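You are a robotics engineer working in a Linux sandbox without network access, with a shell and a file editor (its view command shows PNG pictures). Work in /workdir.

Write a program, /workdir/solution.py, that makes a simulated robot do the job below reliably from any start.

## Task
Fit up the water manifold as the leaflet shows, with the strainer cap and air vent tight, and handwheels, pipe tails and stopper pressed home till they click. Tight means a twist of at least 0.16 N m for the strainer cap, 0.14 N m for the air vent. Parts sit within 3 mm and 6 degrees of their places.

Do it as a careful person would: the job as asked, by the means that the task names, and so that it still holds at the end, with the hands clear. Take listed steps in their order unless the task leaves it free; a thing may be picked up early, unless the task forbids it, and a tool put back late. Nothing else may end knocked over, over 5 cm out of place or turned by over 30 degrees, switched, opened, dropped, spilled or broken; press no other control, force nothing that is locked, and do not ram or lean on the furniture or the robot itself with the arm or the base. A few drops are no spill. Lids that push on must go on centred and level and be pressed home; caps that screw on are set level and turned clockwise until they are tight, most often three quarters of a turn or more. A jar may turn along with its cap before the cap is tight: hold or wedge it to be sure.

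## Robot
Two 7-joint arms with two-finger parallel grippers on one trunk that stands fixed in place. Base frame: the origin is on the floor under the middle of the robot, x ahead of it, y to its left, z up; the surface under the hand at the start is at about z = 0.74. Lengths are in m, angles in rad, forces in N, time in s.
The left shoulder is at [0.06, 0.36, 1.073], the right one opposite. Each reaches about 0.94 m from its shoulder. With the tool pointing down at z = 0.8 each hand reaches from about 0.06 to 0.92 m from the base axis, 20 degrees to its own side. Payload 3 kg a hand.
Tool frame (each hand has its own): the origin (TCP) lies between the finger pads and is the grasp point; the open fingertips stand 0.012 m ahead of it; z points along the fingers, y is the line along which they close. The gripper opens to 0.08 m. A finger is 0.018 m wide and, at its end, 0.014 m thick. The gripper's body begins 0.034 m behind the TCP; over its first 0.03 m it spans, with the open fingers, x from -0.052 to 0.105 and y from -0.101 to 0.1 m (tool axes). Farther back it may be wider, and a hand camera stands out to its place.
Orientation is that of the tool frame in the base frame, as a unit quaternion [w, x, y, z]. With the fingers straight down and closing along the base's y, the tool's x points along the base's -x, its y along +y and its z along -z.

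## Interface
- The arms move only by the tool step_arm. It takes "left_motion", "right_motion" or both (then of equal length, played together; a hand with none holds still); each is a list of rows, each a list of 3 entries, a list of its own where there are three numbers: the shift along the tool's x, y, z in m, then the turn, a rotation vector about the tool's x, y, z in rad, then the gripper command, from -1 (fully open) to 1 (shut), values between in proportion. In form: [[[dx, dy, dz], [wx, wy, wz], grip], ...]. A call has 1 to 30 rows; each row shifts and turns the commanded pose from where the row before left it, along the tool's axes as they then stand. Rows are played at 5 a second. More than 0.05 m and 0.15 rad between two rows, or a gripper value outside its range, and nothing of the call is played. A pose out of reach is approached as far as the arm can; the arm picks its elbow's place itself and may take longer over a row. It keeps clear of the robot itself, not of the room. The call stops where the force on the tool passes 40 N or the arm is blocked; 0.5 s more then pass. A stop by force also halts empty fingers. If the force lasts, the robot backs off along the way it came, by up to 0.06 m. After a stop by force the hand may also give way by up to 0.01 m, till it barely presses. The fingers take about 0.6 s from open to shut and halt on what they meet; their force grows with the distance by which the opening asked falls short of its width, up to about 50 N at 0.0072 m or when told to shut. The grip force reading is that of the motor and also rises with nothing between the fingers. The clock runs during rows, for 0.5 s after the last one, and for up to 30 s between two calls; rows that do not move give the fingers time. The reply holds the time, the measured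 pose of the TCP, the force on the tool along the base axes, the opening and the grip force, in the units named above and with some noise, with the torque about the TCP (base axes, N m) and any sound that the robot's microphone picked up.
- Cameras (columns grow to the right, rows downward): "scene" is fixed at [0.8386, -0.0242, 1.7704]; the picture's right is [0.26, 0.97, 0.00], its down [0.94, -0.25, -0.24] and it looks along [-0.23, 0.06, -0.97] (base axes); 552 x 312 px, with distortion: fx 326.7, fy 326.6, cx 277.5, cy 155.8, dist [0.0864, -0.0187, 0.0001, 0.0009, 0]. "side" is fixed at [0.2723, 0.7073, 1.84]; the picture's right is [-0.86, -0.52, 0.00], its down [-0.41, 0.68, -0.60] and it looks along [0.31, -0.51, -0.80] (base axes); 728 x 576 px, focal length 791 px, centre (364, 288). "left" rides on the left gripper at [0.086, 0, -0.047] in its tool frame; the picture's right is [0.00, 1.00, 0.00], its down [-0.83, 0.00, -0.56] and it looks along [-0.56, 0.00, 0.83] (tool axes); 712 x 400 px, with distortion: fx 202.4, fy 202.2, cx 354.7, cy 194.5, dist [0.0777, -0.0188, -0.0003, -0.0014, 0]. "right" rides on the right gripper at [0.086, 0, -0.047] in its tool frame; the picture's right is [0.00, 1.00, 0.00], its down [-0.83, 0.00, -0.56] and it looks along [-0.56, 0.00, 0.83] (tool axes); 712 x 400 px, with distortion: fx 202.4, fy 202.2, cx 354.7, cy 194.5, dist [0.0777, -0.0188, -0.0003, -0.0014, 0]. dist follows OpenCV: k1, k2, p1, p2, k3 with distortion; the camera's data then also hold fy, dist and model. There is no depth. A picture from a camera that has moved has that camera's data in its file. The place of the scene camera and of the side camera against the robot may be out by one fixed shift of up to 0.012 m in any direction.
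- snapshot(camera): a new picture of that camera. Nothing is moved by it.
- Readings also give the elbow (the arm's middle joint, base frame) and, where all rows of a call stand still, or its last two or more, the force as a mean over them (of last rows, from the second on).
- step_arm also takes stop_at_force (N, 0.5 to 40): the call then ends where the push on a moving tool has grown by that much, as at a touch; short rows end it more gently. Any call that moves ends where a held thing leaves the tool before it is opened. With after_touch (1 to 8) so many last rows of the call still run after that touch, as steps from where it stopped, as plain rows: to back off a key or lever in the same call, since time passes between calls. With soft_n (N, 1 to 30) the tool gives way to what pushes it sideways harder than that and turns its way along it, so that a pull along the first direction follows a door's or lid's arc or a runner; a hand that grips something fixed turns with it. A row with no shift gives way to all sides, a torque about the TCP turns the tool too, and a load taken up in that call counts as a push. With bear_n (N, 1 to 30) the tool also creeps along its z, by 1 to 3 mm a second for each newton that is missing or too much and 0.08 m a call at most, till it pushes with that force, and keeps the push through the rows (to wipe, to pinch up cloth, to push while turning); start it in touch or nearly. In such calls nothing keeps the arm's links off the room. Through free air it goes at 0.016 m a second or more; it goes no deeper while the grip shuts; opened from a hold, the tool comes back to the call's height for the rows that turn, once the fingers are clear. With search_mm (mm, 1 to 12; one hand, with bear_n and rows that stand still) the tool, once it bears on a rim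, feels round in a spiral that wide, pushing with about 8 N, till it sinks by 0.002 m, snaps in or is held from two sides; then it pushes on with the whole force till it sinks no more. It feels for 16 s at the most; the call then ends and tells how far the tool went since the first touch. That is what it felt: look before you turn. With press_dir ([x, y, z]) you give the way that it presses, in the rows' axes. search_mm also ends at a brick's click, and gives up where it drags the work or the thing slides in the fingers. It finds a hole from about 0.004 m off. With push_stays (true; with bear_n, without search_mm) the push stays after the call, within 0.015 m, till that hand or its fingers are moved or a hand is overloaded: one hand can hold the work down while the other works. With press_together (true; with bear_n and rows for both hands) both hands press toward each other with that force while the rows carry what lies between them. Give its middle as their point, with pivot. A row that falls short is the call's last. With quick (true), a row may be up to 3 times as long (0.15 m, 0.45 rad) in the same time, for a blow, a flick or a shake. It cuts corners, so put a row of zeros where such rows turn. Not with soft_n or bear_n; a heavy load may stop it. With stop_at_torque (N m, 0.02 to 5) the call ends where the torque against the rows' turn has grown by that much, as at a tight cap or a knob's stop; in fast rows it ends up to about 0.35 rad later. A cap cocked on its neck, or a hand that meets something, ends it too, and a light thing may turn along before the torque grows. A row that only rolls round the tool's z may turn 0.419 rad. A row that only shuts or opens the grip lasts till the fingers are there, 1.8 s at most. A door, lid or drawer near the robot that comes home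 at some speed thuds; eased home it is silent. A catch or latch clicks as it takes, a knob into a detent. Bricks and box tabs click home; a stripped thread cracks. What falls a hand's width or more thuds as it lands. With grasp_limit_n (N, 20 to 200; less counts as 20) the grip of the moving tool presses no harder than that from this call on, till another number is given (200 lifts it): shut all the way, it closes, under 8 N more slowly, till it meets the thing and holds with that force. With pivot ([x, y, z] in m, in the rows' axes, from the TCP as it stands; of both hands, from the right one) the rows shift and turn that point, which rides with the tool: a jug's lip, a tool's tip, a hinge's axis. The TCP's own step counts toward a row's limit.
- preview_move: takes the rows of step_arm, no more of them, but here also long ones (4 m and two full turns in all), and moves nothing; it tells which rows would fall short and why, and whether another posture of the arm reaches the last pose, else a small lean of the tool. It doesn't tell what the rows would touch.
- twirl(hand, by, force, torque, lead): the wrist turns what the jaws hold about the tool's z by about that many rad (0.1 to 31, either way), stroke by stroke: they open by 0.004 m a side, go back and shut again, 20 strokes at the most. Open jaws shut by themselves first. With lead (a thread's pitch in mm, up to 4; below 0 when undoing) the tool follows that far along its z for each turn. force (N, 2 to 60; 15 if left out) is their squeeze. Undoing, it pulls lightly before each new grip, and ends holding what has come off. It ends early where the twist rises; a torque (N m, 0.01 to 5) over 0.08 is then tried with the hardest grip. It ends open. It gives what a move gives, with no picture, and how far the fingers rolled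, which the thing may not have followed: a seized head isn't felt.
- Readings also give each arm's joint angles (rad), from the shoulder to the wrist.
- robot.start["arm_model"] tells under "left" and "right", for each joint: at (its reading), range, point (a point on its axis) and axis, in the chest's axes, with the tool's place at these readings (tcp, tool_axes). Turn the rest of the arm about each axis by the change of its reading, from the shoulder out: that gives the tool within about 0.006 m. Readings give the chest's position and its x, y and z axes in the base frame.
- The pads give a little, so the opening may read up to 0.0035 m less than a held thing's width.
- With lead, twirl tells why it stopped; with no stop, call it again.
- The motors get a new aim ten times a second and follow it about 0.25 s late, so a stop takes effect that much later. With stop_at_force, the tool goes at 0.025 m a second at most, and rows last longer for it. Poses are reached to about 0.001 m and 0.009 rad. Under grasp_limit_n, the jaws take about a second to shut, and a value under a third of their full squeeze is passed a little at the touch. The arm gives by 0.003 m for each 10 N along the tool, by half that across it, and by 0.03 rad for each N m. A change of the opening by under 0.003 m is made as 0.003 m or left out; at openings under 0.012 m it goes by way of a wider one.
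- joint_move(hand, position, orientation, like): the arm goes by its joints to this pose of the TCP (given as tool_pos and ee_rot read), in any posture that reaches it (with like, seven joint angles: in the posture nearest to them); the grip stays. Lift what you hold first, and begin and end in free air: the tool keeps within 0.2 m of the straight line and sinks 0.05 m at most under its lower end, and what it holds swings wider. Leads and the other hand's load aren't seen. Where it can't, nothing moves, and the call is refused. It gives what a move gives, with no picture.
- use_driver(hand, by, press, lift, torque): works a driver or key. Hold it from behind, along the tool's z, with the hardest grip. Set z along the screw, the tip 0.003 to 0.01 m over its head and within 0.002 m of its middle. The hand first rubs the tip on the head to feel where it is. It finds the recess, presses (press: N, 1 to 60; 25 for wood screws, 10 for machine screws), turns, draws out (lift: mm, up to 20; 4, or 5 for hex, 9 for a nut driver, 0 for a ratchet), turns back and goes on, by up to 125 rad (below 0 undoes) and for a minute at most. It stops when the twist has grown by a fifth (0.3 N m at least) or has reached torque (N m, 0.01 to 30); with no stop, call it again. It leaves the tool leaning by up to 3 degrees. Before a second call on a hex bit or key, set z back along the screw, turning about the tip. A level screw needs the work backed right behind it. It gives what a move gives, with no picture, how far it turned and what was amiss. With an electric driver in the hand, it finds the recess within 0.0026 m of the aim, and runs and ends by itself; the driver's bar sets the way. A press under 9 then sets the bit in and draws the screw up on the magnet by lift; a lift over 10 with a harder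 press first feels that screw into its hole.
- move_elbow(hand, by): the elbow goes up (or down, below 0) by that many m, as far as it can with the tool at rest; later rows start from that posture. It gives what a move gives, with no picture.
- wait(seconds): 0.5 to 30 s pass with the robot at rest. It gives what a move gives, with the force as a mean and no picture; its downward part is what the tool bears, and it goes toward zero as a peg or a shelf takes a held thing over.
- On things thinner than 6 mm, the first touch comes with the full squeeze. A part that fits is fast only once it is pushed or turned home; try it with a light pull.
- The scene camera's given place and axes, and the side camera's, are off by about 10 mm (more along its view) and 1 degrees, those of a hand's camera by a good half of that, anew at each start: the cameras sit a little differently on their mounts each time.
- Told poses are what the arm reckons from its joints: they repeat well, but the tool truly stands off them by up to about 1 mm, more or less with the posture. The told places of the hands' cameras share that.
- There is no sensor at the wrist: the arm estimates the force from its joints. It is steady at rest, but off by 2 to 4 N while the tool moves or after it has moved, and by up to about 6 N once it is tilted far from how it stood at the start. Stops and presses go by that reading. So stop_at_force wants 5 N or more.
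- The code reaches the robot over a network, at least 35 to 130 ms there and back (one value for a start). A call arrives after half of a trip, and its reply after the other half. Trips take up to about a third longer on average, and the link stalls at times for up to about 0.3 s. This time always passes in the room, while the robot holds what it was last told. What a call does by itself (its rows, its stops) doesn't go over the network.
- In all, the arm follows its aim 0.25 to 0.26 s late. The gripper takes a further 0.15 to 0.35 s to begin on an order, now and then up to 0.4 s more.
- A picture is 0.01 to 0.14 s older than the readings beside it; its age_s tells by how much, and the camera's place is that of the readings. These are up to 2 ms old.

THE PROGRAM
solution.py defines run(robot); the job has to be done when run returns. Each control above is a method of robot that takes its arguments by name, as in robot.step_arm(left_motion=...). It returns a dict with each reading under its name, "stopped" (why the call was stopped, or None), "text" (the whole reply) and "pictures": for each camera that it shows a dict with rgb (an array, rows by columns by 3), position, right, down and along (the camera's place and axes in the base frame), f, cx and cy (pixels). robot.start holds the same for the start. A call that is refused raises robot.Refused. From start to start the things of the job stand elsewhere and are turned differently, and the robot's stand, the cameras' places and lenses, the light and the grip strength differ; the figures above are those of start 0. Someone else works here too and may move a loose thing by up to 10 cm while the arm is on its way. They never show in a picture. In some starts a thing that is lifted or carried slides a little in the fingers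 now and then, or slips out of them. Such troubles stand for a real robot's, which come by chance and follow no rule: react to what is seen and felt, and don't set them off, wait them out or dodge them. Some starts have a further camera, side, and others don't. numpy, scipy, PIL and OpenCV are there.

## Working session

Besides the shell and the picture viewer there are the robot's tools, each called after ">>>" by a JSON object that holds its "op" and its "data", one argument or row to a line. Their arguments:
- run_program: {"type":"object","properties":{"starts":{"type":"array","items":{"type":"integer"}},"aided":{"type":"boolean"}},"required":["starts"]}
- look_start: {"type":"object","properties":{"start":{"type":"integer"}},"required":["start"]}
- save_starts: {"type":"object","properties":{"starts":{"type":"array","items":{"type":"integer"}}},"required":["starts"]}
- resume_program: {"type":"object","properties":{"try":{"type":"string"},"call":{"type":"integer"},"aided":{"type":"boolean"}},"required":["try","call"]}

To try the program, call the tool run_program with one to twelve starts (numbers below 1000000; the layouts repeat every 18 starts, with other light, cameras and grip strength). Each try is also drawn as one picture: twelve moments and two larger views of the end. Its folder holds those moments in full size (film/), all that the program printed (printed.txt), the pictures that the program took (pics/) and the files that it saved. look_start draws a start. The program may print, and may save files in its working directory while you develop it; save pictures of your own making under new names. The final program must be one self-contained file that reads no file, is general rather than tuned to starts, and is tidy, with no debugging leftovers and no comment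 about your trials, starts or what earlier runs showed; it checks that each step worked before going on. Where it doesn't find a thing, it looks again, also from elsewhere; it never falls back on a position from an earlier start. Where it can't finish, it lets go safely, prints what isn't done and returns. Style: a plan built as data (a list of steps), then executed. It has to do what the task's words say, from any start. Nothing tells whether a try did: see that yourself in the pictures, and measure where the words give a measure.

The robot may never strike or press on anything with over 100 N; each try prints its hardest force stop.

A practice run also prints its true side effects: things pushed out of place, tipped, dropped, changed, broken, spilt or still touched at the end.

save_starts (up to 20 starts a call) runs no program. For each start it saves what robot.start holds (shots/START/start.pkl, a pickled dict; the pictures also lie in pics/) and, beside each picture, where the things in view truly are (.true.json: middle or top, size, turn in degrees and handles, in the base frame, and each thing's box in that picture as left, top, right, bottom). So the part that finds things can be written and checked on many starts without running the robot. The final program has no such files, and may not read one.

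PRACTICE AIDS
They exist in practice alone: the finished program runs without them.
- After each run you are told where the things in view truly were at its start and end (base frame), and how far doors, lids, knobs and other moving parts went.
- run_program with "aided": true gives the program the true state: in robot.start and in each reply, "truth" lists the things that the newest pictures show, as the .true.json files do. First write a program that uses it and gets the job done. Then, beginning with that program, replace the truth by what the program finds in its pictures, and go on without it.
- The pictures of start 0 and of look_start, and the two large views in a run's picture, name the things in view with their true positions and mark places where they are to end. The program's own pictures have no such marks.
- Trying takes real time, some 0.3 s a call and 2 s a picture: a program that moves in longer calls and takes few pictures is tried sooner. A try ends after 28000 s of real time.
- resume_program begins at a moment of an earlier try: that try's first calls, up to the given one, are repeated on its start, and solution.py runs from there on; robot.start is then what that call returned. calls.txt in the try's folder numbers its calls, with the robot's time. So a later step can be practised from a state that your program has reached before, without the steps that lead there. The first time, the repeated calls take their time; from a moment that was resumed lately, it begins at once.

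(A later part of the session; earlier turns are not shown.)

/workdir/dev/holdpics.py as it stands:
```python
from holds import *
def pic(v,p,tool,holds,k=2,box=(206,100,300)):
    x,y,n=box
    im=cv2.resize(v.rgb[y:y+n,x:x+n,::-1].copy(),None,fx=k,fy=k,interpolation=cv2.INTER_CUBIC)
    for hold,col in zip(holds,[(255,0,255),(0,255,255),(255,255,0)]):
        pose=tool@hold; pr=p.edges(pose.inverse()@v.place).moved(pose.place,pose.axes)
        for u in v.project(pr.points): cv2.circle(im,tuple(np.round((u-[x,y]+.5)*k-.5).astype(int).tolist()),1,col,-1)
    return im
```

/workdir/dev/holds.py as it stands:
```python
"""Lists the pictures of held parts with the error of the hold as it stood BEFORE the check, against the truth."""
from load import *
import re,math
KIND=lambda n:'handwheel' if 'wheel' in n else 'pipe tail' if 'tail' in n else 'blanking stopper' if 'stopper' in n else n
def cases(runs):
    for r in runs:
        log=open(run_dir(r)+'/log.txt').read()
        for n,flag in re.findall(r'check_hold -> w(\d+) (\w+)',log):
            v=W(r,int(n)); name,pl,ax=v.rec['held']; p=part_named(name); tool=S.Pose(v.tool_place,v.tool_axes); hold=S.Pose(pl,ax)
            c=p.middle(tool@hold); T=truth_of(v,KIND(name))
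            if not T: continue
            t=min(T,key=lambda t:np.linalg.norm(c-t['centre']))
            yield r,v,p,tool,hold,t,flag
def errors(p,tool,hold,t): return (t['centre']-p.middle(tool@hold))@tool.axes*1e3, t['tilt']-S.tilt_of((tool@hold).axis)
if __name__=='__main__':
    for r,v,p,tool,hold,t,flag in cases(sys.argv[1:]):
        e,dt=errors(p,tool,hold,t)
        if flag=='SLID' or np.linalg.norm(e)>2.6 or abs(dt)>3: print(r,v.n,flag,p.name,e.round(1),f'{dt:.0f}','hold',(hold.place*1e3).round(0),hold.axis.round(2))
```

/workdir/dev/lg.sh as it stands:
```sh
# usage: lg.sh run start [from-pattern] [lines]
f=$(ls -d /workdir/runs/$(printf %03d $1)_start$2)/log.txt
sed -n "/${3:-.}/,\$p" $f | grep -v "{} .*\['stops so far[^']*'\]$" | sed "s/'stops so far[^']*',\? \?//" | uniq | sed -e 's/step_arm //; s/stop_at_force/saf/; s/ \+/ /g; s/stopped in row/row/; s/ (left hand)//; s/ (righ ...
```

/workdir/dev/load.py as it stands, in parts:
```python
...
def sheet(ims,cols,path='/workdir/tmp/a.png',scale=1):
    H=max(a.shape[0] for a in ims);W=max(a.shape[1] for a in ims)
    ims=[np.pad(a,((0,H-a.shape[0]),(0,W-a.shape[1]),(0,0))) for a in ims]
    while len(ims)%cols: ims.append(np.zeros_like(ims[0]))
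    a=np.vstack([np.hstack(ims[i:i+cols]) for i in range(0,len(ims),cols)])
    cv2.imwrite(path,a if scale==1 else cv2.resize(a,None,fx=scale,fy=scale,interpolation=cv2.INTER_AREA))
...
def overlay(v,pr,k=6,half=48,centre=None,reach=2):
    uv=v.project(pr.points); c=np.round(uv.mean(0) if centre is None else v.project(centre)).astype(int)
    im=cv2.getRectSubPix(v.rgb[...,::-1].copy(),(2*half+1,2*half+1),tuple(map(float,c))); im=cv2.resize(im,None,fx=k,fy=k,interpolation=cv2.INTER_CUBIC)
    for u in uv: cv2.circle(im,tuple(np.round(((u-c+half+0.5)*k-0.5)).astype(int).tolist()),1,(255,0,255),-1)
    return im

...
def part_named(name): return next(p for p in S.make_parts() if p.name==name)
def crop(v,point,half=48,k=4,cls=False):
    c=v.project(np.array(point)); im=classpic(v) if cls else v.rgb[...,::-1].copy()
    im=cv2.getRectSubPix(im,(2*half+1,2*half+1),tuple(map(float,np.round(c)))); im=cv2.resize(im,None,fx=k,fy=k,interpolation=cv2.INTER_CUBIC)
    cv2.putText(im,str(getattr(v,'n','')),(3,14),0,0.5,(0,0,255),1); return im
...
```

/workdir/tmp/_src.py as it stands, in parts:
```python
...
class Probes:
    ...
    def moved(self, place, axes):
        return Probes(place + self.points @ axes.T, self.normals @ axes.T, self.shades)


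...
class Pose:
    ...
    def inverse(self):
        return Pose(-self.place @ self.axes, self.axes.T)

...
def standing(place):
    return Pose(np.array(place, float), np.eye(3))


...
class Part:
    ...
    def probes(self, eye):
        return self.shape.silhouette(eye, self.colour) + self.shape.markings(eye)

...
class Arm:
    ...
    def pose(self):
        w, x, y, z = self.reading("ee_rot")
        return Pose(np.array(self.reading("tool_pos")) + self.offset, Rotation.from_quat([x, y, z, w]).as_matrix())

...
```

>>> {"op": "run_program", "data": {
  "starts": [54,55,56,57,58,59,60,62,63,64],
  "aided": true
}}

```text
start 54: the program ran to its end; ended at 949 s after 330 calls; force stops 1, the hardest at 41 N; side effects: none; picture: runs/019_start54/film.png
truly, at the start (base frame, m): water manifold middle [0.77, -0.012, 0.776], turned 98.0 degrees; strainer middle [0.808, 0.264, 0.776], turned -117.0 degrees; strainer cap middle [0.731, 0.248, 0.763], turned -21.0 degrees; air vent middle [0.64, 0.331, 0.762], turned -91.0 degrees; handwheel middle [0.858, 0.231, 0.761], turned -133.0 degrees; pipe tail middle [0.755, -0.39, 0.798], turned -90.0 degrees; handwheel middle [0.723, 0.344, 0.761], turned 88.0 degrees; pipe tail middle [0.675, -0.26, 0.798], turned -90.0 degrees; handwheel middle [0.653, 0.381, 0.761], turned -148.0 degrees; pipe tail middle [0.755, -0.26, 0.798], turned -90.0 degrees; handwheel middle [0.823, 0.32, 0.761], turned -47.0 degrees; blanking stopper middle [0.693, -0.358, 0.758], turned 12.0 degrees; valve parts board middle [0.755, 0.315, 0.744], turned -96.0 degrees; pipe board middle [0.755, -0.32, 0.752], turned -90.0 degrees
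truly, at the end (base frame, m): water manifold middle [0.759, -0.014, 0.776], turned 94.0 degrees; strainer middle [0.732, -0.136, 0.792], turned -113.0 degrees; strainer cap middle [0.732, -0.136, 0.812], turned -24.0 degrees; air vent middle [0.716, 0.108, 0.822], turned 68.0 degrees; handwheel middle [0.729, -0.085, 0.816], turned -154.0 degrees; pipe tail middle [0.798, -0.08, 0.834], turned -86.0 degrees; handwheel middle [0.725, -0.037, 0.816], turned 86.0 degrees; pipe tail middle [0.795, -0.032, 0.834], turned -126.0 degrees; handwheel middle [0.722, 0.011, 0.816], turned -150.0 degrees; pipe tail middle [0.792, 0.016, 0.834], turned -112.0 degrees; handwheel middle [0.719, 0.059, 0.816], turned -49.0 degrees; blanking stopper middle [0.789, 0.064, 0.805], turned -29.0 degrees; orange work t-shirt middle [0.712, -0.619, 0.784], its own corners (two of the hem, then the upper outer ends) [[0.72, -0.712, 0.743], [0.694, -0.608, 0.742], [0.841, -0.699, 0.752], [0.653, -0.687, 0.741]], the middle of its top edge [0.744, -0.508, 0.745], 12% lying open
The manifold is fitted up.

start 55: the program ran to its end; ended at 934 s after 341 calls; force stops 3, the hardest at 42 N; side effects: none; picture: runs/019_start55/film.png
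truly, at the start (base frame, m): water manifold middle [0.659, -0.146, 0.776], turned -9.0 degrees; strainer middle [0.734, 0.236, 0.776], turned -83.0 degrees; strainer cap middle [0.742, 0.166, 0.763], turned -83.0 degrees; air vent middle [0.807, 0.299, 0.754], turned 118.0 degrees; handwheel middle [0.584, -0.021, 0.753], turned 85.0 degrees; pipe tail middle [0.69, -0.498, 0.798], turned -94.0 degrees; handwheel middle [0.686, 0.218, 0.761], turned 26.0 degrees; pipe tail middle [0.62, -0.362, 0.798], turned -94.0 degrees; handwheel middle [0.739, 0.374, 0.753], turned -78.0 degrees; pipe tail middle [0.7, -0.368, 0.798], turned -94.0 degrees; handwheel middle [0.649, 0.147, 0.761], turned 102.0 degrees; blanking stopper middle [0.644, -0.466, 0.759], turned 24.0 degrees; valve parts board middle [0.677, 0.163, 0.744], turned -83.0 degrees; pipe board middle [0.695, -0.428, 0.752], turned -94.0 degrees
truly, at the end (base frame, m): water manifold middle [0.659, -0.146, 0.776], turned -9.0 degrees; strainer middle [0.545, -0.093, 0.792], turned -84.0 degrees; strainer cap middle [0.546, -0.093, 0.812], turned -85.0 degrees; air vent middle [0.788, -0.131, 0.822], turned 120.0 degrees; handwheel middle [0.597, -0.101, 0.816], turned -24.0 degrees; pipe tail middle [0.586, -0.17, 0.834], turned -98.0 degrees; handwheel middle [0.645, -0.108, 0.816], turned 23.0 degrees; pipe tail middle [0.634, -0.178, 0.834], turned -97.0 degrees; handwheel middle [0.692, -0.116, 0.816], turned -50.0 degrees; pipe tail middle [0.681, -0.185, 0.834], turned -92.0 degrees; handwheel middle [0.739, -0.123, 0.816], turned 90.0 degrees; blanking stopper middle [0.729, -0.192, 0.805], turned -58.0 degrees; pipe board middle [0.695, -0.428, 0.752], turned -94.0 degrees; orange work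 t-shirt middle [0.662, -0.719, 0.784], its own corners (two of the hem, then the upper outer ends) [[0.67, -0.812, 0.743], [0.644, -0.708, 0.742], [0.791, -0.799, 0.752], [0.603, -0.787, 0.741]], the middle of its top edge [0.694, -0.608, 0.745], 12% lying open
The manifold is fitted up.

start 56: the program ran to its end; ended at 1093 s after 415 calls; force stops 1, the hardest at 43 N; side effects: none; picture: runs/019_start56/film.png
truly, at the start (base frame, m): water manifold middle [0.568, -0.051, 0.776], turned -4.0 degrees; strainer middle [0.651, 0.263, 0.776], turned -18.0 degrees; strainer cap middle [0.709, 0.258, 0.763], turned 160.0 degrees; air vent middle [0.627, 0.134, 0.762], turned 160.0 degrees; handwheel middle [0.481, 0.1, 0.753], turned 86.0 degrees; pipe tail middle [0.665, -0.45, 0.798], turned -81.0 degrees; handwheel middle [0.64, 0.305, 0.761], turned -91.0 degrees; pipe tail middle [0.565, -0.335, 0.798], turned -81.0 degrees; handwheel middle [0.769, 0.296, 0.761], turned 143.0 degrees; pipe tail middle [0.644, -0.322, 0.798], turned -81.0 degrees; handwheel middle [0.695, 0.194, 0.761], turned -118.0 degrees; blanking stopper middle [0.612, -0.41, 0.759], turned 69.0 degrees; valve parts board middle [0.65, 0.245, 0.744], turned -91.0 degrees; pipe board middle [0.653, -0.381, 0.752], turned -81.0 degrees
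truly, at the end (base frame, m): water manifold middle [0.567, -0.051, 0.776], turned -4.0 degrees; strainer middle [0.449, -0.008, 0.792], turned -156.0 degrees; strainer cap middle [0.45, -0.007, 0.812], turned 160.0 degrees; air vent middle [0.694, -0.024, 0.822], turned 143.0 degrees; handwheel middle [0.502, -0.011, 0.816], turned 84.0 degrees; pipe tail middle [0.497, -0.081, 0.834], turned -84.0 degrees; handwheel middle [0.55, -0.014, 0.816], turned -93.0 degrees; pipe tail middle [0.545, -0.084, 0.834], turned 55.0 degrees; handwheel middle [0.598, -0.018, 0.816], turned 142.0 degrees; pipe tail middle [0.593, -0.088, 0.834], turned -81.0 degrees; handwheel middle [0.645, -0.021, 0.816], turned -120.0 degrees; blanking stopper middle [0.641, -0.091, 0.805], turned -84.0 degrees; orange work t-shirt middle [0.612, -0.668, 0.784], its own corners (two of the hem, then the upper outer ends) [[0.62, -0.762, 0.743], [0.594, -0.658, 0.742], [0.741, -0.749, 0.752], [0.553, -0.737, 0.741]], the middle of its top edge [0.644, -0.558, 0.745], 12% lying open; pipe board middle [0.653, -0.381, 0.752], turned -81.0 degrees; valve parts board middle [0.65, 0.245, 0.744], turned -91.0 degrees
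truly, parts that move: tile snapper lever turns from 0 (shut) to 55 (open) degrees: -0 at the start, -0 to -0 on the way, -0 at the end
Fitting the strainer: the strainer is not seen at its place; trying again.
The manifold is fitted up.

start 57: the program ran to its end; ended at 972 s after 375 calls; force stops 2, the hardest at 42 N; side effects: none; picture: runs/019_start57/film.png
truly, at the start (base frame, m): water manifold middle [0.601, -0.013, 0.776], turned 161.0 degrees; strainer middle [0.693, 0.343, 0.776], turned -69.0 degrees; strainer cap middle [0.7, 0.281, 0.763], turned -14.0 degrees; air vent middle [0.753, 0.319, 0.762], turned 8.0 degrees; handwheel middle [0.597, 0.397, 0.761], turned -61.0 degrees; pipe tail middle [0.619, -0.407, 0.798], turned -102.0 degrees; handwheel middle [0.652, 0.36, 0.761], turned -89.0 degrees; pipe tail middle [0.568, -0.263, 0.798], turned -102.0 degrees; handwheel middle [0.867, 0.314, 0.753], turned -62.0 degrees; pipe tail middle [0.646, -0.28, 0.798], turned -102.0 degrees; handwheel middle [0.597, 0.285, 0.761], turned -34.0 degrees; blanking stopper middle [0.632, -0.319, 0.759], turned -17.0 degrees; valve parts board middle [0.663, 0.3, 0.744], turned -89.0 degrees; pipe board middle [0.634, -0.339, 0.752], turned -102.0 degrees
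truly, at the end (base frame, m): water manifold middle [0.597, -0.01, 0.776], turned 161.0 degrees; strainer middle [0.699, -0.081, 0.792], turned -65.0 degrees; strainer cap middle [0.699, -0.081, 0.812], turned -12.0 degrees; air vent middle [0.467, -0.003, 0.822], turned 93.0 degrees; handwheel middle [0.65, -0.065, 0.816], turned -62.0 degrees; pipe tail middle [0.672, 0.002, 0.834], turned -102.0 degrees; handwheel middle [0.605, -0.049, 0.816], turned -97.0 degrees; pipe tail middle [0.627, 0.017, 0.834], turned -93.0 degrees; handwheel middle [0.559, -0.034, 0.816], turned 97.0 degrees; pipe tail middle [0.582, 0.032, 0.834], turned -105.0 degrees; handwheel middle [0.514, -0.019, 0.816], turned -36.0 degrees; blanking stopper middle [0.536, 0.048, 0.805], turned -97.0 degrees; orange work t-shirt middle [0.612, -0.618, 0.784], its own corners (two of the hem, then the upper outer ends) [[0.62, -0.712, 0.743], [0.594, -0.608, 0.742], [0.741, -0.699, 0.752], [0.553, -0.687, 0.741]], the middle of its top edge [0.644, -0.508, 0.745], 12% lying open; pipe board middle [0.634, -0.339, 0.752], turned -102.0 degrees; valve parts board middle [0.663, 0.3, 0.744], turned -89.0 degrees
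Fitting the green handwheel: the fingers shut at 0 mm on the green handwheel; trying again.
The manifold is fitted up.

start 58: the program ran to its end; ended at 851 s after 317 calls; force stops 0; side effects: none; picture: runs/019_start58/film.png
truly, at the start (base frame, m): water manifold middle [0.594, -0.152, 0.776], turned -168.0 degrees; strainer middle [0.681, 0.092, 0.776], turned -57.0 degrees; strainer cap middle [0.591, 0.213, 0.763], turned 112.0 degrees; air vent middle [0.598, 0.299, 0.754], turned -103.0 degrees; handwheel middle [0.417, 0.03, 0.753], turned 117.0 degrees; pipe tail middle [0.636, -0.548, 0.798], turned -96.0 degrees; handwheel middle [0.646, 0.21, 0.761], turned -86.0 degrees; pipe tail middle [0.57, -0.41, 0.798], turned -96.0 degrees; handwheel middle [0.627, 0.033, 0.761], turned 45.0 degrees; pipe tail middle [0.649, -0.419, 0.798], turned -96.0 degrees; handwheel middle [0.6, 0.108, 0.761], turned 118.0 degrees; blanking stopper middle [0.612, -0.498, 0.759], turned -18.0 degrees; valve parts board middle [0.659, 0.15, 0.744], turned -86.0 degrees; pipe board middle [0.643, -0.478, 0.752], turned -96.0 degrees
truly, at the end (base frame, m): water manifold middle [0.595, -0.153, 0.776], turned -169.0 degrees; strainer middle [0.718, -0.163, 0.792], turned -60.0 degrees; strainer cap middle [0.719, -0.163, 0.812], turned 116.0 degrees; air vent middle [0.479, -0.212, 0.822], turned 83.0 degrees; handwheel middle [0.668, -0.173, 0.816], turned 120.0 degrees; pipe tail middle [0.654, -0.105, 0.834], turned -98.0 degrees; handwheel middle [0.621, -0.183, 0.816], turned 12.0 degrees; pipe tail middle [0.607, -0.114, 0.834], turned -87.0 degrees; handwheel middle [0.574, -0.193, 0.816], turned 43.0 degrees; pipe tail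 middle [0.56, -0.124, 0.834], turned -97.0 degrees; handwheel middle [0.527, -0.202, 0.816], turned 117.0 degrees; blanking stopper middle [0.513, -0.133, 0.805], turned -108.0 degrees; pipe board middle [0.643, -0.478, 0.752], turned -96.0 degrees; orange work t-shirt middle [0.612, -0.768, 0.784], its own corners (two of the hem, then the upper outer ends) [[0.62, -0.862, 0.743], [0.594, -0.758, 0.742], [0.741, -0.849, 0.752], [0.553, -0.837, 0.741]], the middle of its top edge [0.644, -0.658, 0.745], 12% lying open
The manifold is fitted up.

start 59: the program ran to its end; ended at 1220 s after 479 calls; force stops 4, the hardest at 42 N; side effects: none; picture: runs/019_start59/film.png
truly, at the start (base frame, m): water manifold middle [0.598, -0.178, 0.776], turned 166.0 degrees; strainer middle [0.683, 0.14, 0.776], turned -53.0 degrees; strainer cap middle [0.601, 0.087, 0.763], turned -169.0 degrees; air vent middle [0.802, 0.139, 0.756], turned -18.0 degrees; handwheel middle [0.565, 0.27, 0.753], turned 75.0 degrees; pipe tail middle [0.622, -0.546, 0.798], turned -94.0 degrees; handwheel middle [0.591, 0.166, 0.761], turned -93.0 degrees; pipe tail middle [0.552, -0.41, 0.798], turned -94.0 degrees; handwheel middle [0.466, -0.01, 0.753], turned 40.0 degrees; pipe tail middle [0.632, -0.416, 0.798], turned -94.0 degrees; handwheel middle [0.664, 0.084, 0.761], turned -140.0 degrees; blanking stopper middle [0.673, -0.459, 0.759], turned 132.0 degrees; valve parts board middle [0.659, 0.099, 0.744], turned -89.0 degrees; pipe board middle [0.627, -0.476, 0.752], turned -94.0 degrees; leaflet middle [0.9, -0.165, 0.873], turned -91.0 degrees
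truly, at the end (base frame, m): water manifold middle [0.598, -0.177, 0.776], turned 166.0 degrees; strainer middle [0.705, -0.241, 0.792], turned -15.0 degrees; strainer cap middle [0.705, -0.241, 0.812], turned -171.0 degrees; air vent middle [0.468, -0.181, 0.822], turned 91.0 degrees; handwheel middle [0.655, -0.228, 0.816], turned 172.0 degrees; pipe tail middle [0.672, -0.16, 0.834], turned -95.0 degrees; handwheel middle [0.608, -0.216, 0.816], turned -95.0 degrees; pipe tail middle [0.626, -0.148, 0.834], turned -95.0 degrees; handwheel middle [0.562, -0.205, 0.816], turned 34.0 degrees; pipe tail middle [0.579, -0.137, 0.834], turned 150.0 degrees; handwheel middle [0.515, -0.193, 0.816], turned -142.0 degrees; blanking stopper middle [0.532, -0.125, 0.805], turned -70.0 degrees; pipe board middle [0.627, -0.476, 0.752], turned -94.0 degrees; orange work t-shirt middle [0.612, -0.768, 0.784], its own corners (two of the hem, then the upper outer ends) [[0.62, -0.862, 0.743], [0.594, -0.758, 0.742], [0.741, -0.849, 0.752], [0.553, -0.837, 0.741]], the middle of its top edge [0.644, -0.658, 0.745], 12% lying open
Fitting the yellow pipe tail: the yellow pipe tail is no longer between the fingers; trying again.
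Fitting the yellow pipe tail: the yellow pipe tail did not click; trying again.
The manifold is fitted up.

start 60: the program ran to its end; ended at 1173 s after 458 calls; force stops 2, the hardest at 42 N; side effects: none; picture: runs/019_start60/film.png
truly, at the start (base frame, m): water manifold middle [0.623, -0.066, 0.776], turned -90.0 degrees; strainer middle [0.664, 0.319, 0.776], turned -31.0 degrees; strainer cap middle [0.763, 0.245, 0.763], turned -144.0 degrees; air vent middle [0.824, 0.19, 0.762], turned 98.0 degrees; handwheel middle [0.822, 0.439, 0.753], turned -42.0 degrees; pipe tail middle [0.681, -0.479, 0.798], turned -82.0 degrees; handwheel middle [0.753, 0.319, 0.761], turned -125.0 degrees; pipe tail middle [0.582, -0.363, 0.798], turned -82.0 degrees; handwheel middle [0.567, 0.235, 0.753], turned 2.0 degrees; pipe tail middle [0.662, -0.351, 0.798], turned -82.0 degrees; handwheel middle [0.656, 0.274, 0.761], turned -103.0 degrees; blanking stopper middle [0.722, -0.411, 0.759], turned -169.0 degrees; valve parts board middle [0.714, 0.265, 0.744], turned -93.0 degrees; pipe board middle [0.67, -0.41, 0.752], turned -82.0 degrees
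truly, at the end (base frame, m): water manifold middle [0.623, -0.066, 0.776], turned -90.0 degrees; strainer middle [0.657, 0.054, 0.792], turned -43.0 degrees; strainer cap middle [0.657, 0.054, 0.812], turned -1.0 degrees; air vent middle [0.658, -0.191, 0.822], turned 91.0 degrees; handwheel middle [0.658, 0.002, 0.816], turned -176.0 degrees; pipe tail middle [0.588, 0.002, 0.834], turned -65.0 degrees; handwheel middle [0.658, -0.046, 0.816], turned -177.0 degrees; pipe tail middle [0.588, -0.046, 0.834], turned -94.0 degrees; handwheel middle [0.658, -0.094, 0.816], turned 50.0 degrees; pipe tail middle [0.588, -0.094, 0.834], turned -63.0 degrees; handwheel middle [0.658, -0.142, 0.816], turned -85.0 degrees; blanking stopper middle [0.721, -0.497, 0.758], turned -99.0 degrees; orange work t-shirt middle [0.662, -0.669, 0.784], its own corners (two of the hem, then the upper outer ends) [[0.67, -0.762, 0.743], [0.644, -0.658, 0.742], [0.791, -0.749, 0.752], [0.603, -0.737, 0.741]], the middle of its top edge [0.694, -0.558, 0.745], 12% lying open; pipe board middle [0.67, -0.41, 0.752], turned -82.0 degrees
Fitting the stopper: the fingers shut at 0 mm on the stopper; trying again.
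Fitting the stopper: the fingers cannot get at the stopper; trying again.
Fitting the stopper: the fingers cannot get at the stopper; trying again.
Fitting the stopper: the fingers cannot get at the stopper; trying again.
Fitting the stopper: the fingers cannot get at the stopper; trying again.
Stopping: the fingers cannot get at the stopper.
Not fitted: stopper.

start 62: the program ran to its end; ended at 886 s after 331 calls; force stops 3, the hardest at 44 N; side effects: none; picture: runs/019_start62/film.png
truly, at the start (base frame, m): water manifold middle [0.639, -0.152, 0.776], turned -83.0 degrees; strainer middle [0.707, 0.205, 0.776], turned 14.0 degrees; strainer cap middle [0.586, 0.208, 0.763], turned 87.0 degrees; air vent middle [0.606, 0.29, 0.756], turned 127.0 degrees; handwheel middle [0.755, 0.21, 0.761], turned 76.0 degrees; pipe tail middle [0.619, -0.585, 0.798], turned -99.0 degrees; handwheel middle [0.664, 0.192, 0.761], turned -4.0 degrees; pipe tail middle [0.56, -0.444, 0.798], turned -99.0 degrees; handwheel middle [0.74, 0.104, 0.761], turned 67.0 degrees; pipe tail middle [0.639, -0.456, 0.798], turned -99.0 degrees; handwheel middle [0.613, 0.112, 0.761], turned -113.0 degrees; blanking stopper middle [0.669, -0.486, 0.758], turned 179.0 degrees; valve parts board middle [0.655, 0.15, 0.744], turned -90.0 degrees; pipe board middle [0.63, -0.516, 0.752], turned -99.0 degrees
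truly, at the end (base frame, m): water manifold middle [0.638, -0.153, 0.776], turned -82.0 degrees; strainer middle [0.656, -0.03, 0.792], turned 13.0 degrees; strainer cap middle [0.657, -0.03, 0.812], turned 85.0 degrees; air vent middle [0.689, -0.273, 0.822], turned 88.0 degrees; handwheel middle [0.664, -0.081, 0.816], turned 36.0 degrees; pipe tail middle [0.594, -0.091, 0.834], turned -98.0 degrees; handwheel middle [0.67, -0.129, 0.816], turned 14.0 degrees; pipe tail middle [0.601, -0.138, 0.834], turned -100.0 degrees; handwheel middle [0.676, -0.177, 0.816], turned 95.0 degrees; pipe tail middle [0.607, -0.186, 0.834], turned -110.0 degrees; handwheel middle [0.683, -0.224, 0.816], turned -155.0 degrees; blanking stopper middle [0.613, -0.233, 0.805], turned -101.0 degrees; pipe board middle [0.63, -0.516, 0.752], turned -99.0 degrees; orange work t-shirt middle [0.612, -0.769, 0.784], its own corners (two of the hem, then the upper outer ends) [[0.62, -0.862, 0.743], [0.594, -0.758, 0.742], [0.741, -0.849, 0.752], [0.553, -0.837, 0.741]], the middle of its top edge [0.644, -0.658, 0.745], 12% lying open
The manifold is fitted up.

start 63: the program ran to its end; ended at 1137 s after 438 calls; force stops 2, the hardest at 44 N; side effects: none; picture: runs/019_start63/film.png
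truly, at the start (base frame, m): water manifold middle [0.593, -0.026, 0.776], turned -16.0 degrees; strainer middle [0.689, 0.349, 0.776], turned -96.0 degrees; strainer cap middle [0.642, 0.266, 0.763], turned 69.0 degrees; air vent middle [0.524, 0.367, 0.762], turned 180.0 degrees; handwheel middle [0.766, 0.178, 0.753], turned 41.0 degrees; pipe tail middle [0.615, -0.394, 0.798], turned -86.0 degrees; handwheel middle [0.641, 0.356, 0.761], turned 132.0 degrees; pipe tail middle [0.527, -0.269, 0.798], turned -86.0 degrees; handwheel middle [0.592, 0.488, 0.753], turned 51.0 degrees; pipe tail middle [0.607, -0.264, 0.798], turned -86.0 degrees; handwheel middle [0.586, 0.305, 0.761], turned 64.0 degrees; blanking stopper middle [0.613, -0.306, 0.759], turned -45.0 degrees; valve parts board middle [0.617, 0.291, 0.744], turned -96.0 degrees; pipe board middle [0.611, -0.324, 0.752], turned -86.0 degrees; leaflet middle [0.907, 0.023, 0.873], turned -91.0 degrees
truly, at the end (base frame, m): water manifold middle [0.593, -0.026, 0.776], turned -17.0 degrees; strainer middle [0.487, 0.042, 0.792], turned -98.0 degrees; strainer cap middle [0.487, 0.042, 0.812], turned 69.0 degrees; air vent middle [0.722, -0.028, 0.822], turned 84.0 degrees; handwheel middle [0.537, 0.027, 0.816], turned 36.0 degrees; pipe tail middle [0.517, -0.04, 0.834], turned -81.0 degrees; handwheel middle [0.583, 0.014, 0.816], turned -3.0 degrees; pipe tail middle [0.563, -0.054, 0.834], turned -87.0 degrees; handwheel middle [0.629, 0.0, 0.816], turned 50.0 degrees; pipe tail middle [0.609, -0.067, 0.834], turned -86.0 degrees; handwheel middle [0.675, -0.014, 0.816], turned 62.0 degrees; blanking stopper middle [0.655, -0.081, 0.805], turned -139.0 degrees; orange work t-shirt middle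 [0.612, -0.618, 0.784], its own corners (two of the hem, then the upper outer ends) [[0.62, -0.712, 0.743], [0.594, -0.608, 0.742], [0.741, -0.699, 0.752], [0.553, -0.687, 0.741]], the middle of its top edge [0.644, -0.508, 0.745], 12% lying open; pipe board middle [0.611, -0.324, 0.752], turned -86.0 degrees; valve parts board middle [0.617, 0.291, 0.744], turned -96.0 degrees
Fitting the blue handwheel: the blue handwheel is no longer where it was; trying again.
Fitting the green handwheel: the green handwheel is no longer between the fingers; trying again.
The manifold is fitted up.

start 64: the program ran to its end; ended at 1040 s after 404 calls; force stops 3, the hardest at 43 N; side effects: none; picture: runs/019_start64/film.png
truly, at the start (base frame, m): water manifold middle [0.683, -0.063, 0.776], turned -89.0 degrees; strainer middle [0.769, 0.301, 0.776], turned 36.0 degrees; strainer cap middle [0.77, 0.211, 0.763], turned -114.0 degrees; air vent middle [0.749, 0.137, 0.762], turned 31.0 degrees; handwheel middle [0.604, 0.161, 0.761], turned -147.0 degrees; pipe tail middle [0.702, -0.442, 0.798], turned -87.0 degrees; handwheel middle [0.696, 0.258, 0.761], turned 1.0 degrees; pipe tail middle [0.615, -0.317, 0.798], turned -87.0 degrees; handwheel middle [0.719, 0.427, 0.753], turned 36.0 degrees; pipe tail middle [0.694, -0.312, 0.798], turned -87.0 degrees; handwheel middle [0.639, 0.27, 0.761], turned -14.0 degrees; blanking stopper middle [0.745, -0.435, 0.759], turned 71.0 degrees; valve parts board middle [0.705, 0.25, 0.744], turned -90.0 degrees; pipe board middle [0.698, -0.372, 0.752], turned -87.0 degrees
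truly, at the end (base frame, m): water manifold middle [0.683, -0.063, 0.776], turned -89.0 degrees; strainer middle [0.716, 0.058, 0.792], turned 34.0 degrees; strainer cap middle [0.716, 0.058, 0.812], turned -117.0 degrees; air vent middle [0.72, -0.187, 0.822], turned 113.0 degrees; handwheel middle [0.717, 0.006, 0.816], turned -149.0 degrees; pipe tail middle [0.647, 0.005, 0.834], turned -87.0 degrees; handwheel middle [0.718, -0.042, 0.816], turned -51.0 degrees; pipe tail middle [0.648, -0.043, 0.834], turned -128.0 degrees; handwheel middle [0.719, -0.09, 0.816], turned 65.0 degrees; pipe tail middle [0.649, -0.091, 0.834], turned -128.0 degrees; handwheel middle [0.719, -0.138, 0.816], turned 34.0 degrees; blanking stopper middle [0.649, -0.139, 0.805], turned -133.0 degrees; orange work t-shirt middle [0.662, -0.668, 0.784], its own corners (two of the hem, then the upper outer ends) [[0.67, -0.762, 0.743], [0.644, -0.658, 0.742], [0.791, -0.749, 0.752], [0.603, -0.737, 0.741]], the middle of its top edge [0.694, -0.558, 0.745], 12% lying open; pipe board middle [0.698, -0.372, 0.752], turned -87.0 degrees
Fitting the air vent: the air vent did not come tight: the force on the tool passed its limit at 40 N (the readings are from after the stop); the commanded pose
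The manifold is fitted up.
```

```bash
cd /workdir/dev; W=210 bash lg.sh 19 60 "=== stopper" 14; echo;  W=190 bash lg.sh 19 56 "=== strainer" 24; echo; W=190 bash lg.sh 19 57 "=== green hand" 8; echo;  W=190 bash lg.sh 19 63 "=== blue hand" 6; echo; W=220 bash lg.sh 19 64 "=== air" 34 | tail -22
```

```text
[257|722] fit ==================== stopper
[262|732] confirm -> w47 True [ 707.49 -424.33 758.67] z[ 0.63 0.77 -0.01] T [ 0.51 0.51 -0.45] tilt 90
[262|732] take right stopper [ 711.8 -419. 764.6] yaw 51 tilt 19.7 cost 4.4 w 15/21
[265|745] . right {'saf': 9} [ 711.8 -419.9 764.6] F [0.2, -0.2, 0.3] o 0.0212 []
Fitting the stopper: the fingers shut at 0 mm on the stopper; trying again.
[268|748] survey 
[302|811] survey -> manifold [622.94 -65.27 740. ] stopper [722.0, -498.0, 758.0]; yellow pipe tail [662.0, -350.0, 798.0]
[302|811] fit ==================== yellow pipe tail
[305|829] confirm -> w62 True [ 662.83 -350.42 747.97] T [ 0.83 0.58 -0.03] tilt 0
[305|829] take right yellow pipe tail [ 662.8 -350.4 828. ] yaw -60 tilt 0.0 cost 0.7 w 15/31
[308|838] . right {'saf': 9} [ 662.5 -350.7 828.2] F [-0.1, 0.7, 1.0] o 0.0307 []
[312|844] check_hold -> w63 ok hold [ 0.4 0.53 79.55] z[ 0. -0. -1.] T [1.75 1.09 0.07] tilt 0
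[312|844] mm -> w63 0.80 [623.93 -65.41] yaw -89.95
[313|847] . right {'saf': 6} [588.3 -94.8 891.4] F [-0.5, 0.0, 0.9] o 0.0151 []

[34|52] fit ==================== strainer
[39|94] confirm -> w14 True [652.08 263.53 748.18] T [1.08 0.53 0.18] tilt 0
[39|94] take left strainer [652.1 263.5 805.2] yaw -0 tilt 0.0 cost 1.6 w 21/37
[42|104] . left {'saf': 9} [652.5 263.4 804.4] F [0.4, 0.7, 1.4] o 0.0365 []
[46|110] check_hold -> w15 ok hold [ 0.2 0. 56.97] z[ 0. -0. -1.] T [ 0.61 0.19 -0.33] tilt 1
[52|123] mm -> w15 REFOUND 0.54 [567.3 -51.1] yaw -3.85
[54|129] check_hold -> w19 ok hold [ 0.2 0. 56.97] z[ 0. -0. -1.] T [-1.62 -1.19 -0.65] tilt 1
[54|129] mm -> w19 0.72 [566.88 -51.59] yaw -3.82
[55|132] . left {'saf': 6} [450.5 -10.2 867.7] F [0.0, -0.5, 1.4] o 0.0198 []
[56|133] . left {'saf': 6} [449.6 -9.2 862.9] F [-0.1, -0.1, 1.7] o 0.0198 []
[57|137] . left {'saf': 6} [449.6 -9.3 820.3] F [-0.4, 0.2, 2.2] o 0.0198 ['row 17 FORCE']
[57|137] depth -> 40.1 lateral [-0.58 -0.12] [449. -8.8 820.8] yaw -142 tilt 0.2
[61|141] mm -> w20 0.66 [566.87 -51.71] yaw -3.92
[65|150] mm -> w22 0.50 [566.58 -50.38] yaw -3.49
[65|150] see_in_seat -> w22 rise 2.9 T [-1.07 -0.13 2.85] tilt 0
Fitting the strainer: the strainer is not seen at its place; trying again.
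[65|150] survey 
[126|297] survey -> manifold [567.99 -50.81 740. ] strainer None; strainer cap [709.0, 258.0, 763.0]; air vent [625.0, 137.0, 761.0]; stopper [613.0, -409.0, 758.0]; blue handwheel [481.0, 1
[126|297] fit ==================== strainer
[126|297] regrip 
[129|324] mm -> w47 0.62 [568.79 -51. ] yaw -3.83
[129|324] see_in_seat -> w47 rise 0.4 T [ 1.39 -0.08 0.36] tilt 0
[129|324] take right strainer [451.4 -8.1 821.4] yaw -30 tilt 0.0 cost 2.2 w 21/37
[132|334] . right {'saf': 9} [450.4 -8.8 821.6] F [-1.2, -1.6, -0.4] o 0.0369 []

[147|468] fit ==================== green handwheel
[150|474] confirm -> w31 True [652.57 360.34 747.95] T [0.57 0.34 0.6 ] tilt 0
[150|474] take left green handwheel [652.6 360.3 771. ] yaw -0 tilt 0.0 cost 1.1 w 32/48
[153|483] . left {'saf': 9} [651.7 360.7 771.2] F [0.0, 0.6, 1.0] o 0.0476 []
Fitting the green handwheel: the fingers shut at 0 mm on the green handwheel; trying again.
[156|487] survey 
[188|545] survey -> manifold [597.84 -9.69 740. ] stopper [632.0, -320.0, 760.0]; green handwheel [598.0, 385.0, 761.0]; yellow handwheel [868.0, 314.0, 754.0]; black handwheel [597.0, 286.0
[188|545] fit ==================== green handwheel

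[115|392] fit ==================== blue handwheel
[124|415] confirm -> w28 None None 
Fitting the blue handwheel: the blue handwheel is no longer where it was; trying again.
[126|419] survey 
[158|476] survey -> manifold [593.36 -24.68 740. ] stopper [614.0, -306.0, 760.0]; blue handwheel [758.0, 96.0, 753.0]; green handwheel [642.0, 357.0, 762.0]; yellow handwheel [593.0, 490.0,
[158|476] fit ==================== blue handwheel

[96|272] handing -> [530. -13.5 896.4] yaw -90 tilt 45.1 take [ 0. 0. 47.] yaw 0 tilt 0.0
[102|291] . right {'saf': 10} [529.9 -32.2 913.3] F [1.6, 1.6, 0.5] o 0.044 []
[107|302] put_down right for right
[109|307] check_hold -> w25 SLID hold [ 0. 0. 50.] z[ 0. 0. -1.] T [-0.02 0.34 0.35] tilt 1
[111|310] check_hold -> w26 ok hold [ 0. 0. 50.] z[ 0. 0. -1.] T [0.01 1.19 0.24] tilt 1
[112|314] . right {'saf': 5} [504.6 119.7 790.4] F [1.9, 3.2, -0.6] o 0.0267 ['row 13 FORCE']
[114|316] put_down -> [503.7 119.7 850.3] yaw 100 tilt 0.2
[117|319] confirm -> w27 True [504.12 120. 739.92] T [-0.88 1. -0.08] tilt 0
[117|319] take right air vent [504.1 120. 778.9] yaw 100 tilt 0.0 cost 0.7 w 28/44
[120|324] . right {'saf': 9} [504.3 120. 779. ] F [1.6, 2.3, 0.4] o 0.0437 []
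[124|331] check_hold -> w28 ok hold [ 0.84 0. 38.99] z[ 0. -0. -1.] T [-0.65 0.89 0.12] tilt 0
[124|331] mm -> w28 0.71 [682.69 -60.66] yaw -89.10
[125|334] . right {'saf': 6} [ 720.1 -186.3 849.5] F [1.2, 2.4, -0.6] o 0.0273 []
[126|335] . right {'saf': 6} [ 720.1 -184.9 843.7] F [1.5, 2.3, -0.4] o 0.0273 []
[127|336] . right {'saf': 6} [ 719.9 -185.8 837.9] F [2.7, 0.3, -0.4] o 0.0273 ['row 4 FORCE']
[127|336] depth -> 4.3 lateral [-0.21 -0.51] [ 719.3 -184.8 837.7] yaw 100 tilt 0.0
[128|350] . twirl right {'by': 31, 'force': 20, 'torque': 0.28, 'lead': 1.5} [ 719.8 -187.2 837. ] F [-0.7, 2.4, 1.6] o 0.0273 ['stopped: the force on the tool passed its limit at 40 N (the readings are from after the st
Fitting the air vent: the air vent did not come tight: the force on the tool passed its limit at 40 N (the readings are from after the stop); the commanded pose is now the measured one; trying again.
[130|352] survey 
[192|502] survey -> manifold [683.45 -61.22 740. ] air vent None; stopper [746.0, -434.0, 759.0]; blue handwheel [604.0, 161.0, 761.0]; green handwheel [696.0, 258.0, 761.0]; yellow handwheel [718.0, 427.0, 753.0]; black
[192|502] fit ==================== air vent
[192|502] regrip 
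```

```bash
cd /workdir/dev && W=260 bash lg.sh 19 64 "regrip" 9; grep -h "twirl" ../runs/019_*/log.txt | sed 's/.*twirl//; s/{.*}//; s/ \+/ /g' | cut -c1-330; ls ../runs/019_start64 | grep -v "^w"; grep -n twirl ../runs/019_start64/calls.txt | cut -c1-300
python - <<'E'
from holdpics import *
ims=[]
for n in range(48,62):
    v=W('19s60',n)
    if v.hand=='right': ims.append(crop(v,(0.721,-0.497,0.758),half=70,k=3))
for n in (20,21,22):
    v=W('19s56',n); m=S.Pose(*v.rec['manifold']); p=part_named('strainer'); pose=S.standing(m@(S.POT-S.UP*0.04))
    ims.append(overlay(v,p.probes(pose.inverse()@v.place).moved(pose.place,pose.axes),k=3,half=70))
sheet(ims[:4]+ims[-3:],4)
E
```

```text
[192|502] regrip 
[195|527] mm -> w53 0.73 [683.59 -61.33] yaw -89.03
[199|534] mm -> w55 0.67 [683.65 -60.74] yaw -89.15
[199|534] see_in_seat -> w55 rise 4.0 T [ 0.51 1.79 -0.99] tilt 0
[199|534] take right air vent [ 720.5 -185.2 836. ] yaw 100 tilt 0.0 cost 0.7 w 28/44
[202|540] . right {'saf': 9} [ 720.8 -186.2 836.9] F [0.8, 1.0, -0.5] o 0.0437 []
[204|612] . twirl right {'by': 31, 'force': 20, 'torque': 0.28, 'lead': 1.5} [ 720.4 -187. 832.9] F [2.9, 2.2, -1.7] o 0.0435 ['fingers rolled: 14.94', 'strokes: 8', 'stopped: the twist at the wrist rose to the torque asked for']
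[208|615] mm -> w56 0.73 [683.39 -61.01] yaw -89.05
[208|615] see_in_seat -> w56 rise 1.3 T [0.45 1.58 0.29] tilt 0
 right [ 734.7 -132.8 823.4] F [0.8, 0.1, 3.2] o 0.0799 ['fingers rolled: 11.17', 'strokes: 6']
 right [ 732.2 -136.3 822.5] F [-0.7, 0.1, 0.8] o 0.0576 ['fingers rolled: 7.33', 'strokes: 6', 'stopped: the twist at the wrist rose to the torque asked for']
 left [716.1 107. 830.9] F [-1.1, 1.0, 0.0] o 0.044 ['fingers rolled: 19.199', 'strokes: 7']
 left [716.1 106.7 831.4] F [-0.1, 0.7, 1.1] o 0.0438 ['fingers rolled: 0.297', 'strokes: 2', 'stopped: the twist at the wrist rose to the torque asked for']
 left [544.9 -92.7 815. ] F [0.8, -0.3, 0.9] o 0.0573 ['fingers rolled: 19.059', 'strokes: 8', 'stopped: the twist at the wrist rose to the torque asked for']
 right [ 787.7 -131.3 834.3] F [1.5, -0.6, -0.5] o 0.0432 ['fingers rolled: 18.884', 'strokes: 8', 'stopped: the twist at the wrist rose to the torque asked for']
 left [449.3 -8.3 815.4] F [0.3, 0.2, 1.1] o 0.0581 ['fingers rolled: 19.007', 'strokes: 8', 'stopped: the twist at the wrist rose to the torque asked for']
 right [694. -24.9 832.9] F [0.4, -1.7, -1.2] o 0.0426 ['fingers rolled: 18.884', 'strokes: 9', 'stopped: the twist at the wrist rose to the torque asked for']
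 left [699.6 -81.1 818.4] F [-0.9, 0.7, -0.2] o 0.057 ['fingers rolled: 18.605', 'strokes: 9', 'stopped: the twist at the wrist rose to the torque asked for']
 right [467.3 -2.9 834.9] F [0.3, 0.4, 1.3] o 0.0423 ['fingers rolled: 18.204', 'strokes: 8', 'stopped: the twist at the wrist rose to the torque asked for']
 right [ 719.1 -161.7 815.2] F [-0.5, -1.2, 1.5] o 0.0575 ['fingers rolled: 17.104', 'strokes: 6']
 right [ 718.6 -162.8 815. ] F [1.0, 0.1, 1.0] o 0.057 ['fingers rolled: 1.501', 'strokes: 3', 'stopped: the twist at the wrist rose to the torque asked for']
 left [ 478.6 -212.7 836.5] F [0.4, -0.1, -1.6] o 0.043 ['fingers rolled: 18.867', 'strokes: 9', 'stopped: the twist at the wrist rose to the torque asked for']
 right [ 705.6 -240.4 817.9] F [0.5, -0.6, 0.0] o 0.055 ['fingers rolled: 17.977', 'strokes: 7']
 right [ 705.9 -239.8 817.5] F [-0.4, -0.5, 0.8] o 0.058 ['fingers rolled: 0.995', 'strokes: 2', 'stopped: the twist at the wrist rose to the torque asked for']
 left [ 467.9 -181. 834.2] F [0.8, 1.5, 0.5] o 0.0432 ['fingers rolled: 18.884', 'strokes: 8', 'stopped: the twist at the wrist rose to the torque asked for']
 left [657.6 54.1 821. ] F [1.1, 0.6, 0.3] o 0.0554 ['fingers rolled: 19.373', 'strokes: 7']
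 left [657.5 54. 820.5] F [1.2, 0.5, 0.6] o 0.0571 ['fingers rolled: 3.211', 'strokes: 4', 'stopped: the twist at the wrist rose to the torque asked for']
 right [ 658.1 -191.4 832.3] F [0.2, -0.9, 1.0] o 0.0426 ['fingers rolled: 18.553', 'strokes: 8', 'stopped: the twist at the wrist rose to the torque asked for']
 left [656.6 -30.4 817.7] F [0.6, 0.1, 0.3] o 0.0796 ['fingers rolled: 13.614', 'strokes: 5']
 left [656.3 -30.2 816.3] F [-0.6, -0.1, 0.4] o 0.0581 ['fingers rolled: 5.166', 'strokes: 4', 'stopped: the twist at the wrist rose to the torque asked for']
 right [ 689.8 -272.7 835.1] F [-0.8, -1.0, 1.3] o 0.0421 ['fingers rolled: 18.867', 'strokes: 9', 'stopped: the twist at the wrist rose to the torque asked for']
 left [483.8 39.6 815.2] F [-1.2, -1.1, 0.3] o 0.0554 ['fingers rolled: 18.867', 'strokes: 8', 'stopped: the twist at the wrist rose to the torque asked for']
 right [722.3 -28.1 833.9] F [0.4, 0.7, -0.3] o 0.0424 ['fingers rolled: 18.675', 'strokes: 7']
 right [722. -28.2 833.7] F [0.0, 1.4, 0.1] o 0.0432 ['fingers rolled: 0.297', 'strokes: 2', 'stopped: the twist at the wrist rose to the torque asked for']
 left [715.9 58.1 815.9] F [1.6, 0.0, 1.2] o 0.057 ['fingers rolled: 18.762', 'strokes: 8', 'stopped: the twist at the wrist rose to the torque asked for']
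 right [ 719.8 -187.2 837. ] F [-0.7, 2.4, 1.6] o 0.0273 ['stopped: the force on the tool passed its limit at 40 N (the readings are from after the stop); the commanded pose is now the measured one', 'fingers rolled: 3.665', 'strokes: 2']
 right [ 720.4 -187. 832.9] F [2.9, 2.2, -1.7] o 0.0435 ['fingers rolled: 14.94', 'strokes: 8', 'stopped: the twist at the wrist rose to the torque asked for']
calls.txt
film
film.png
log.txt
pics
printed.txt
solution.py
67:67 218.4 s twirl
128:128 350.0 s twirl
204:204 611.7 s twirl
```

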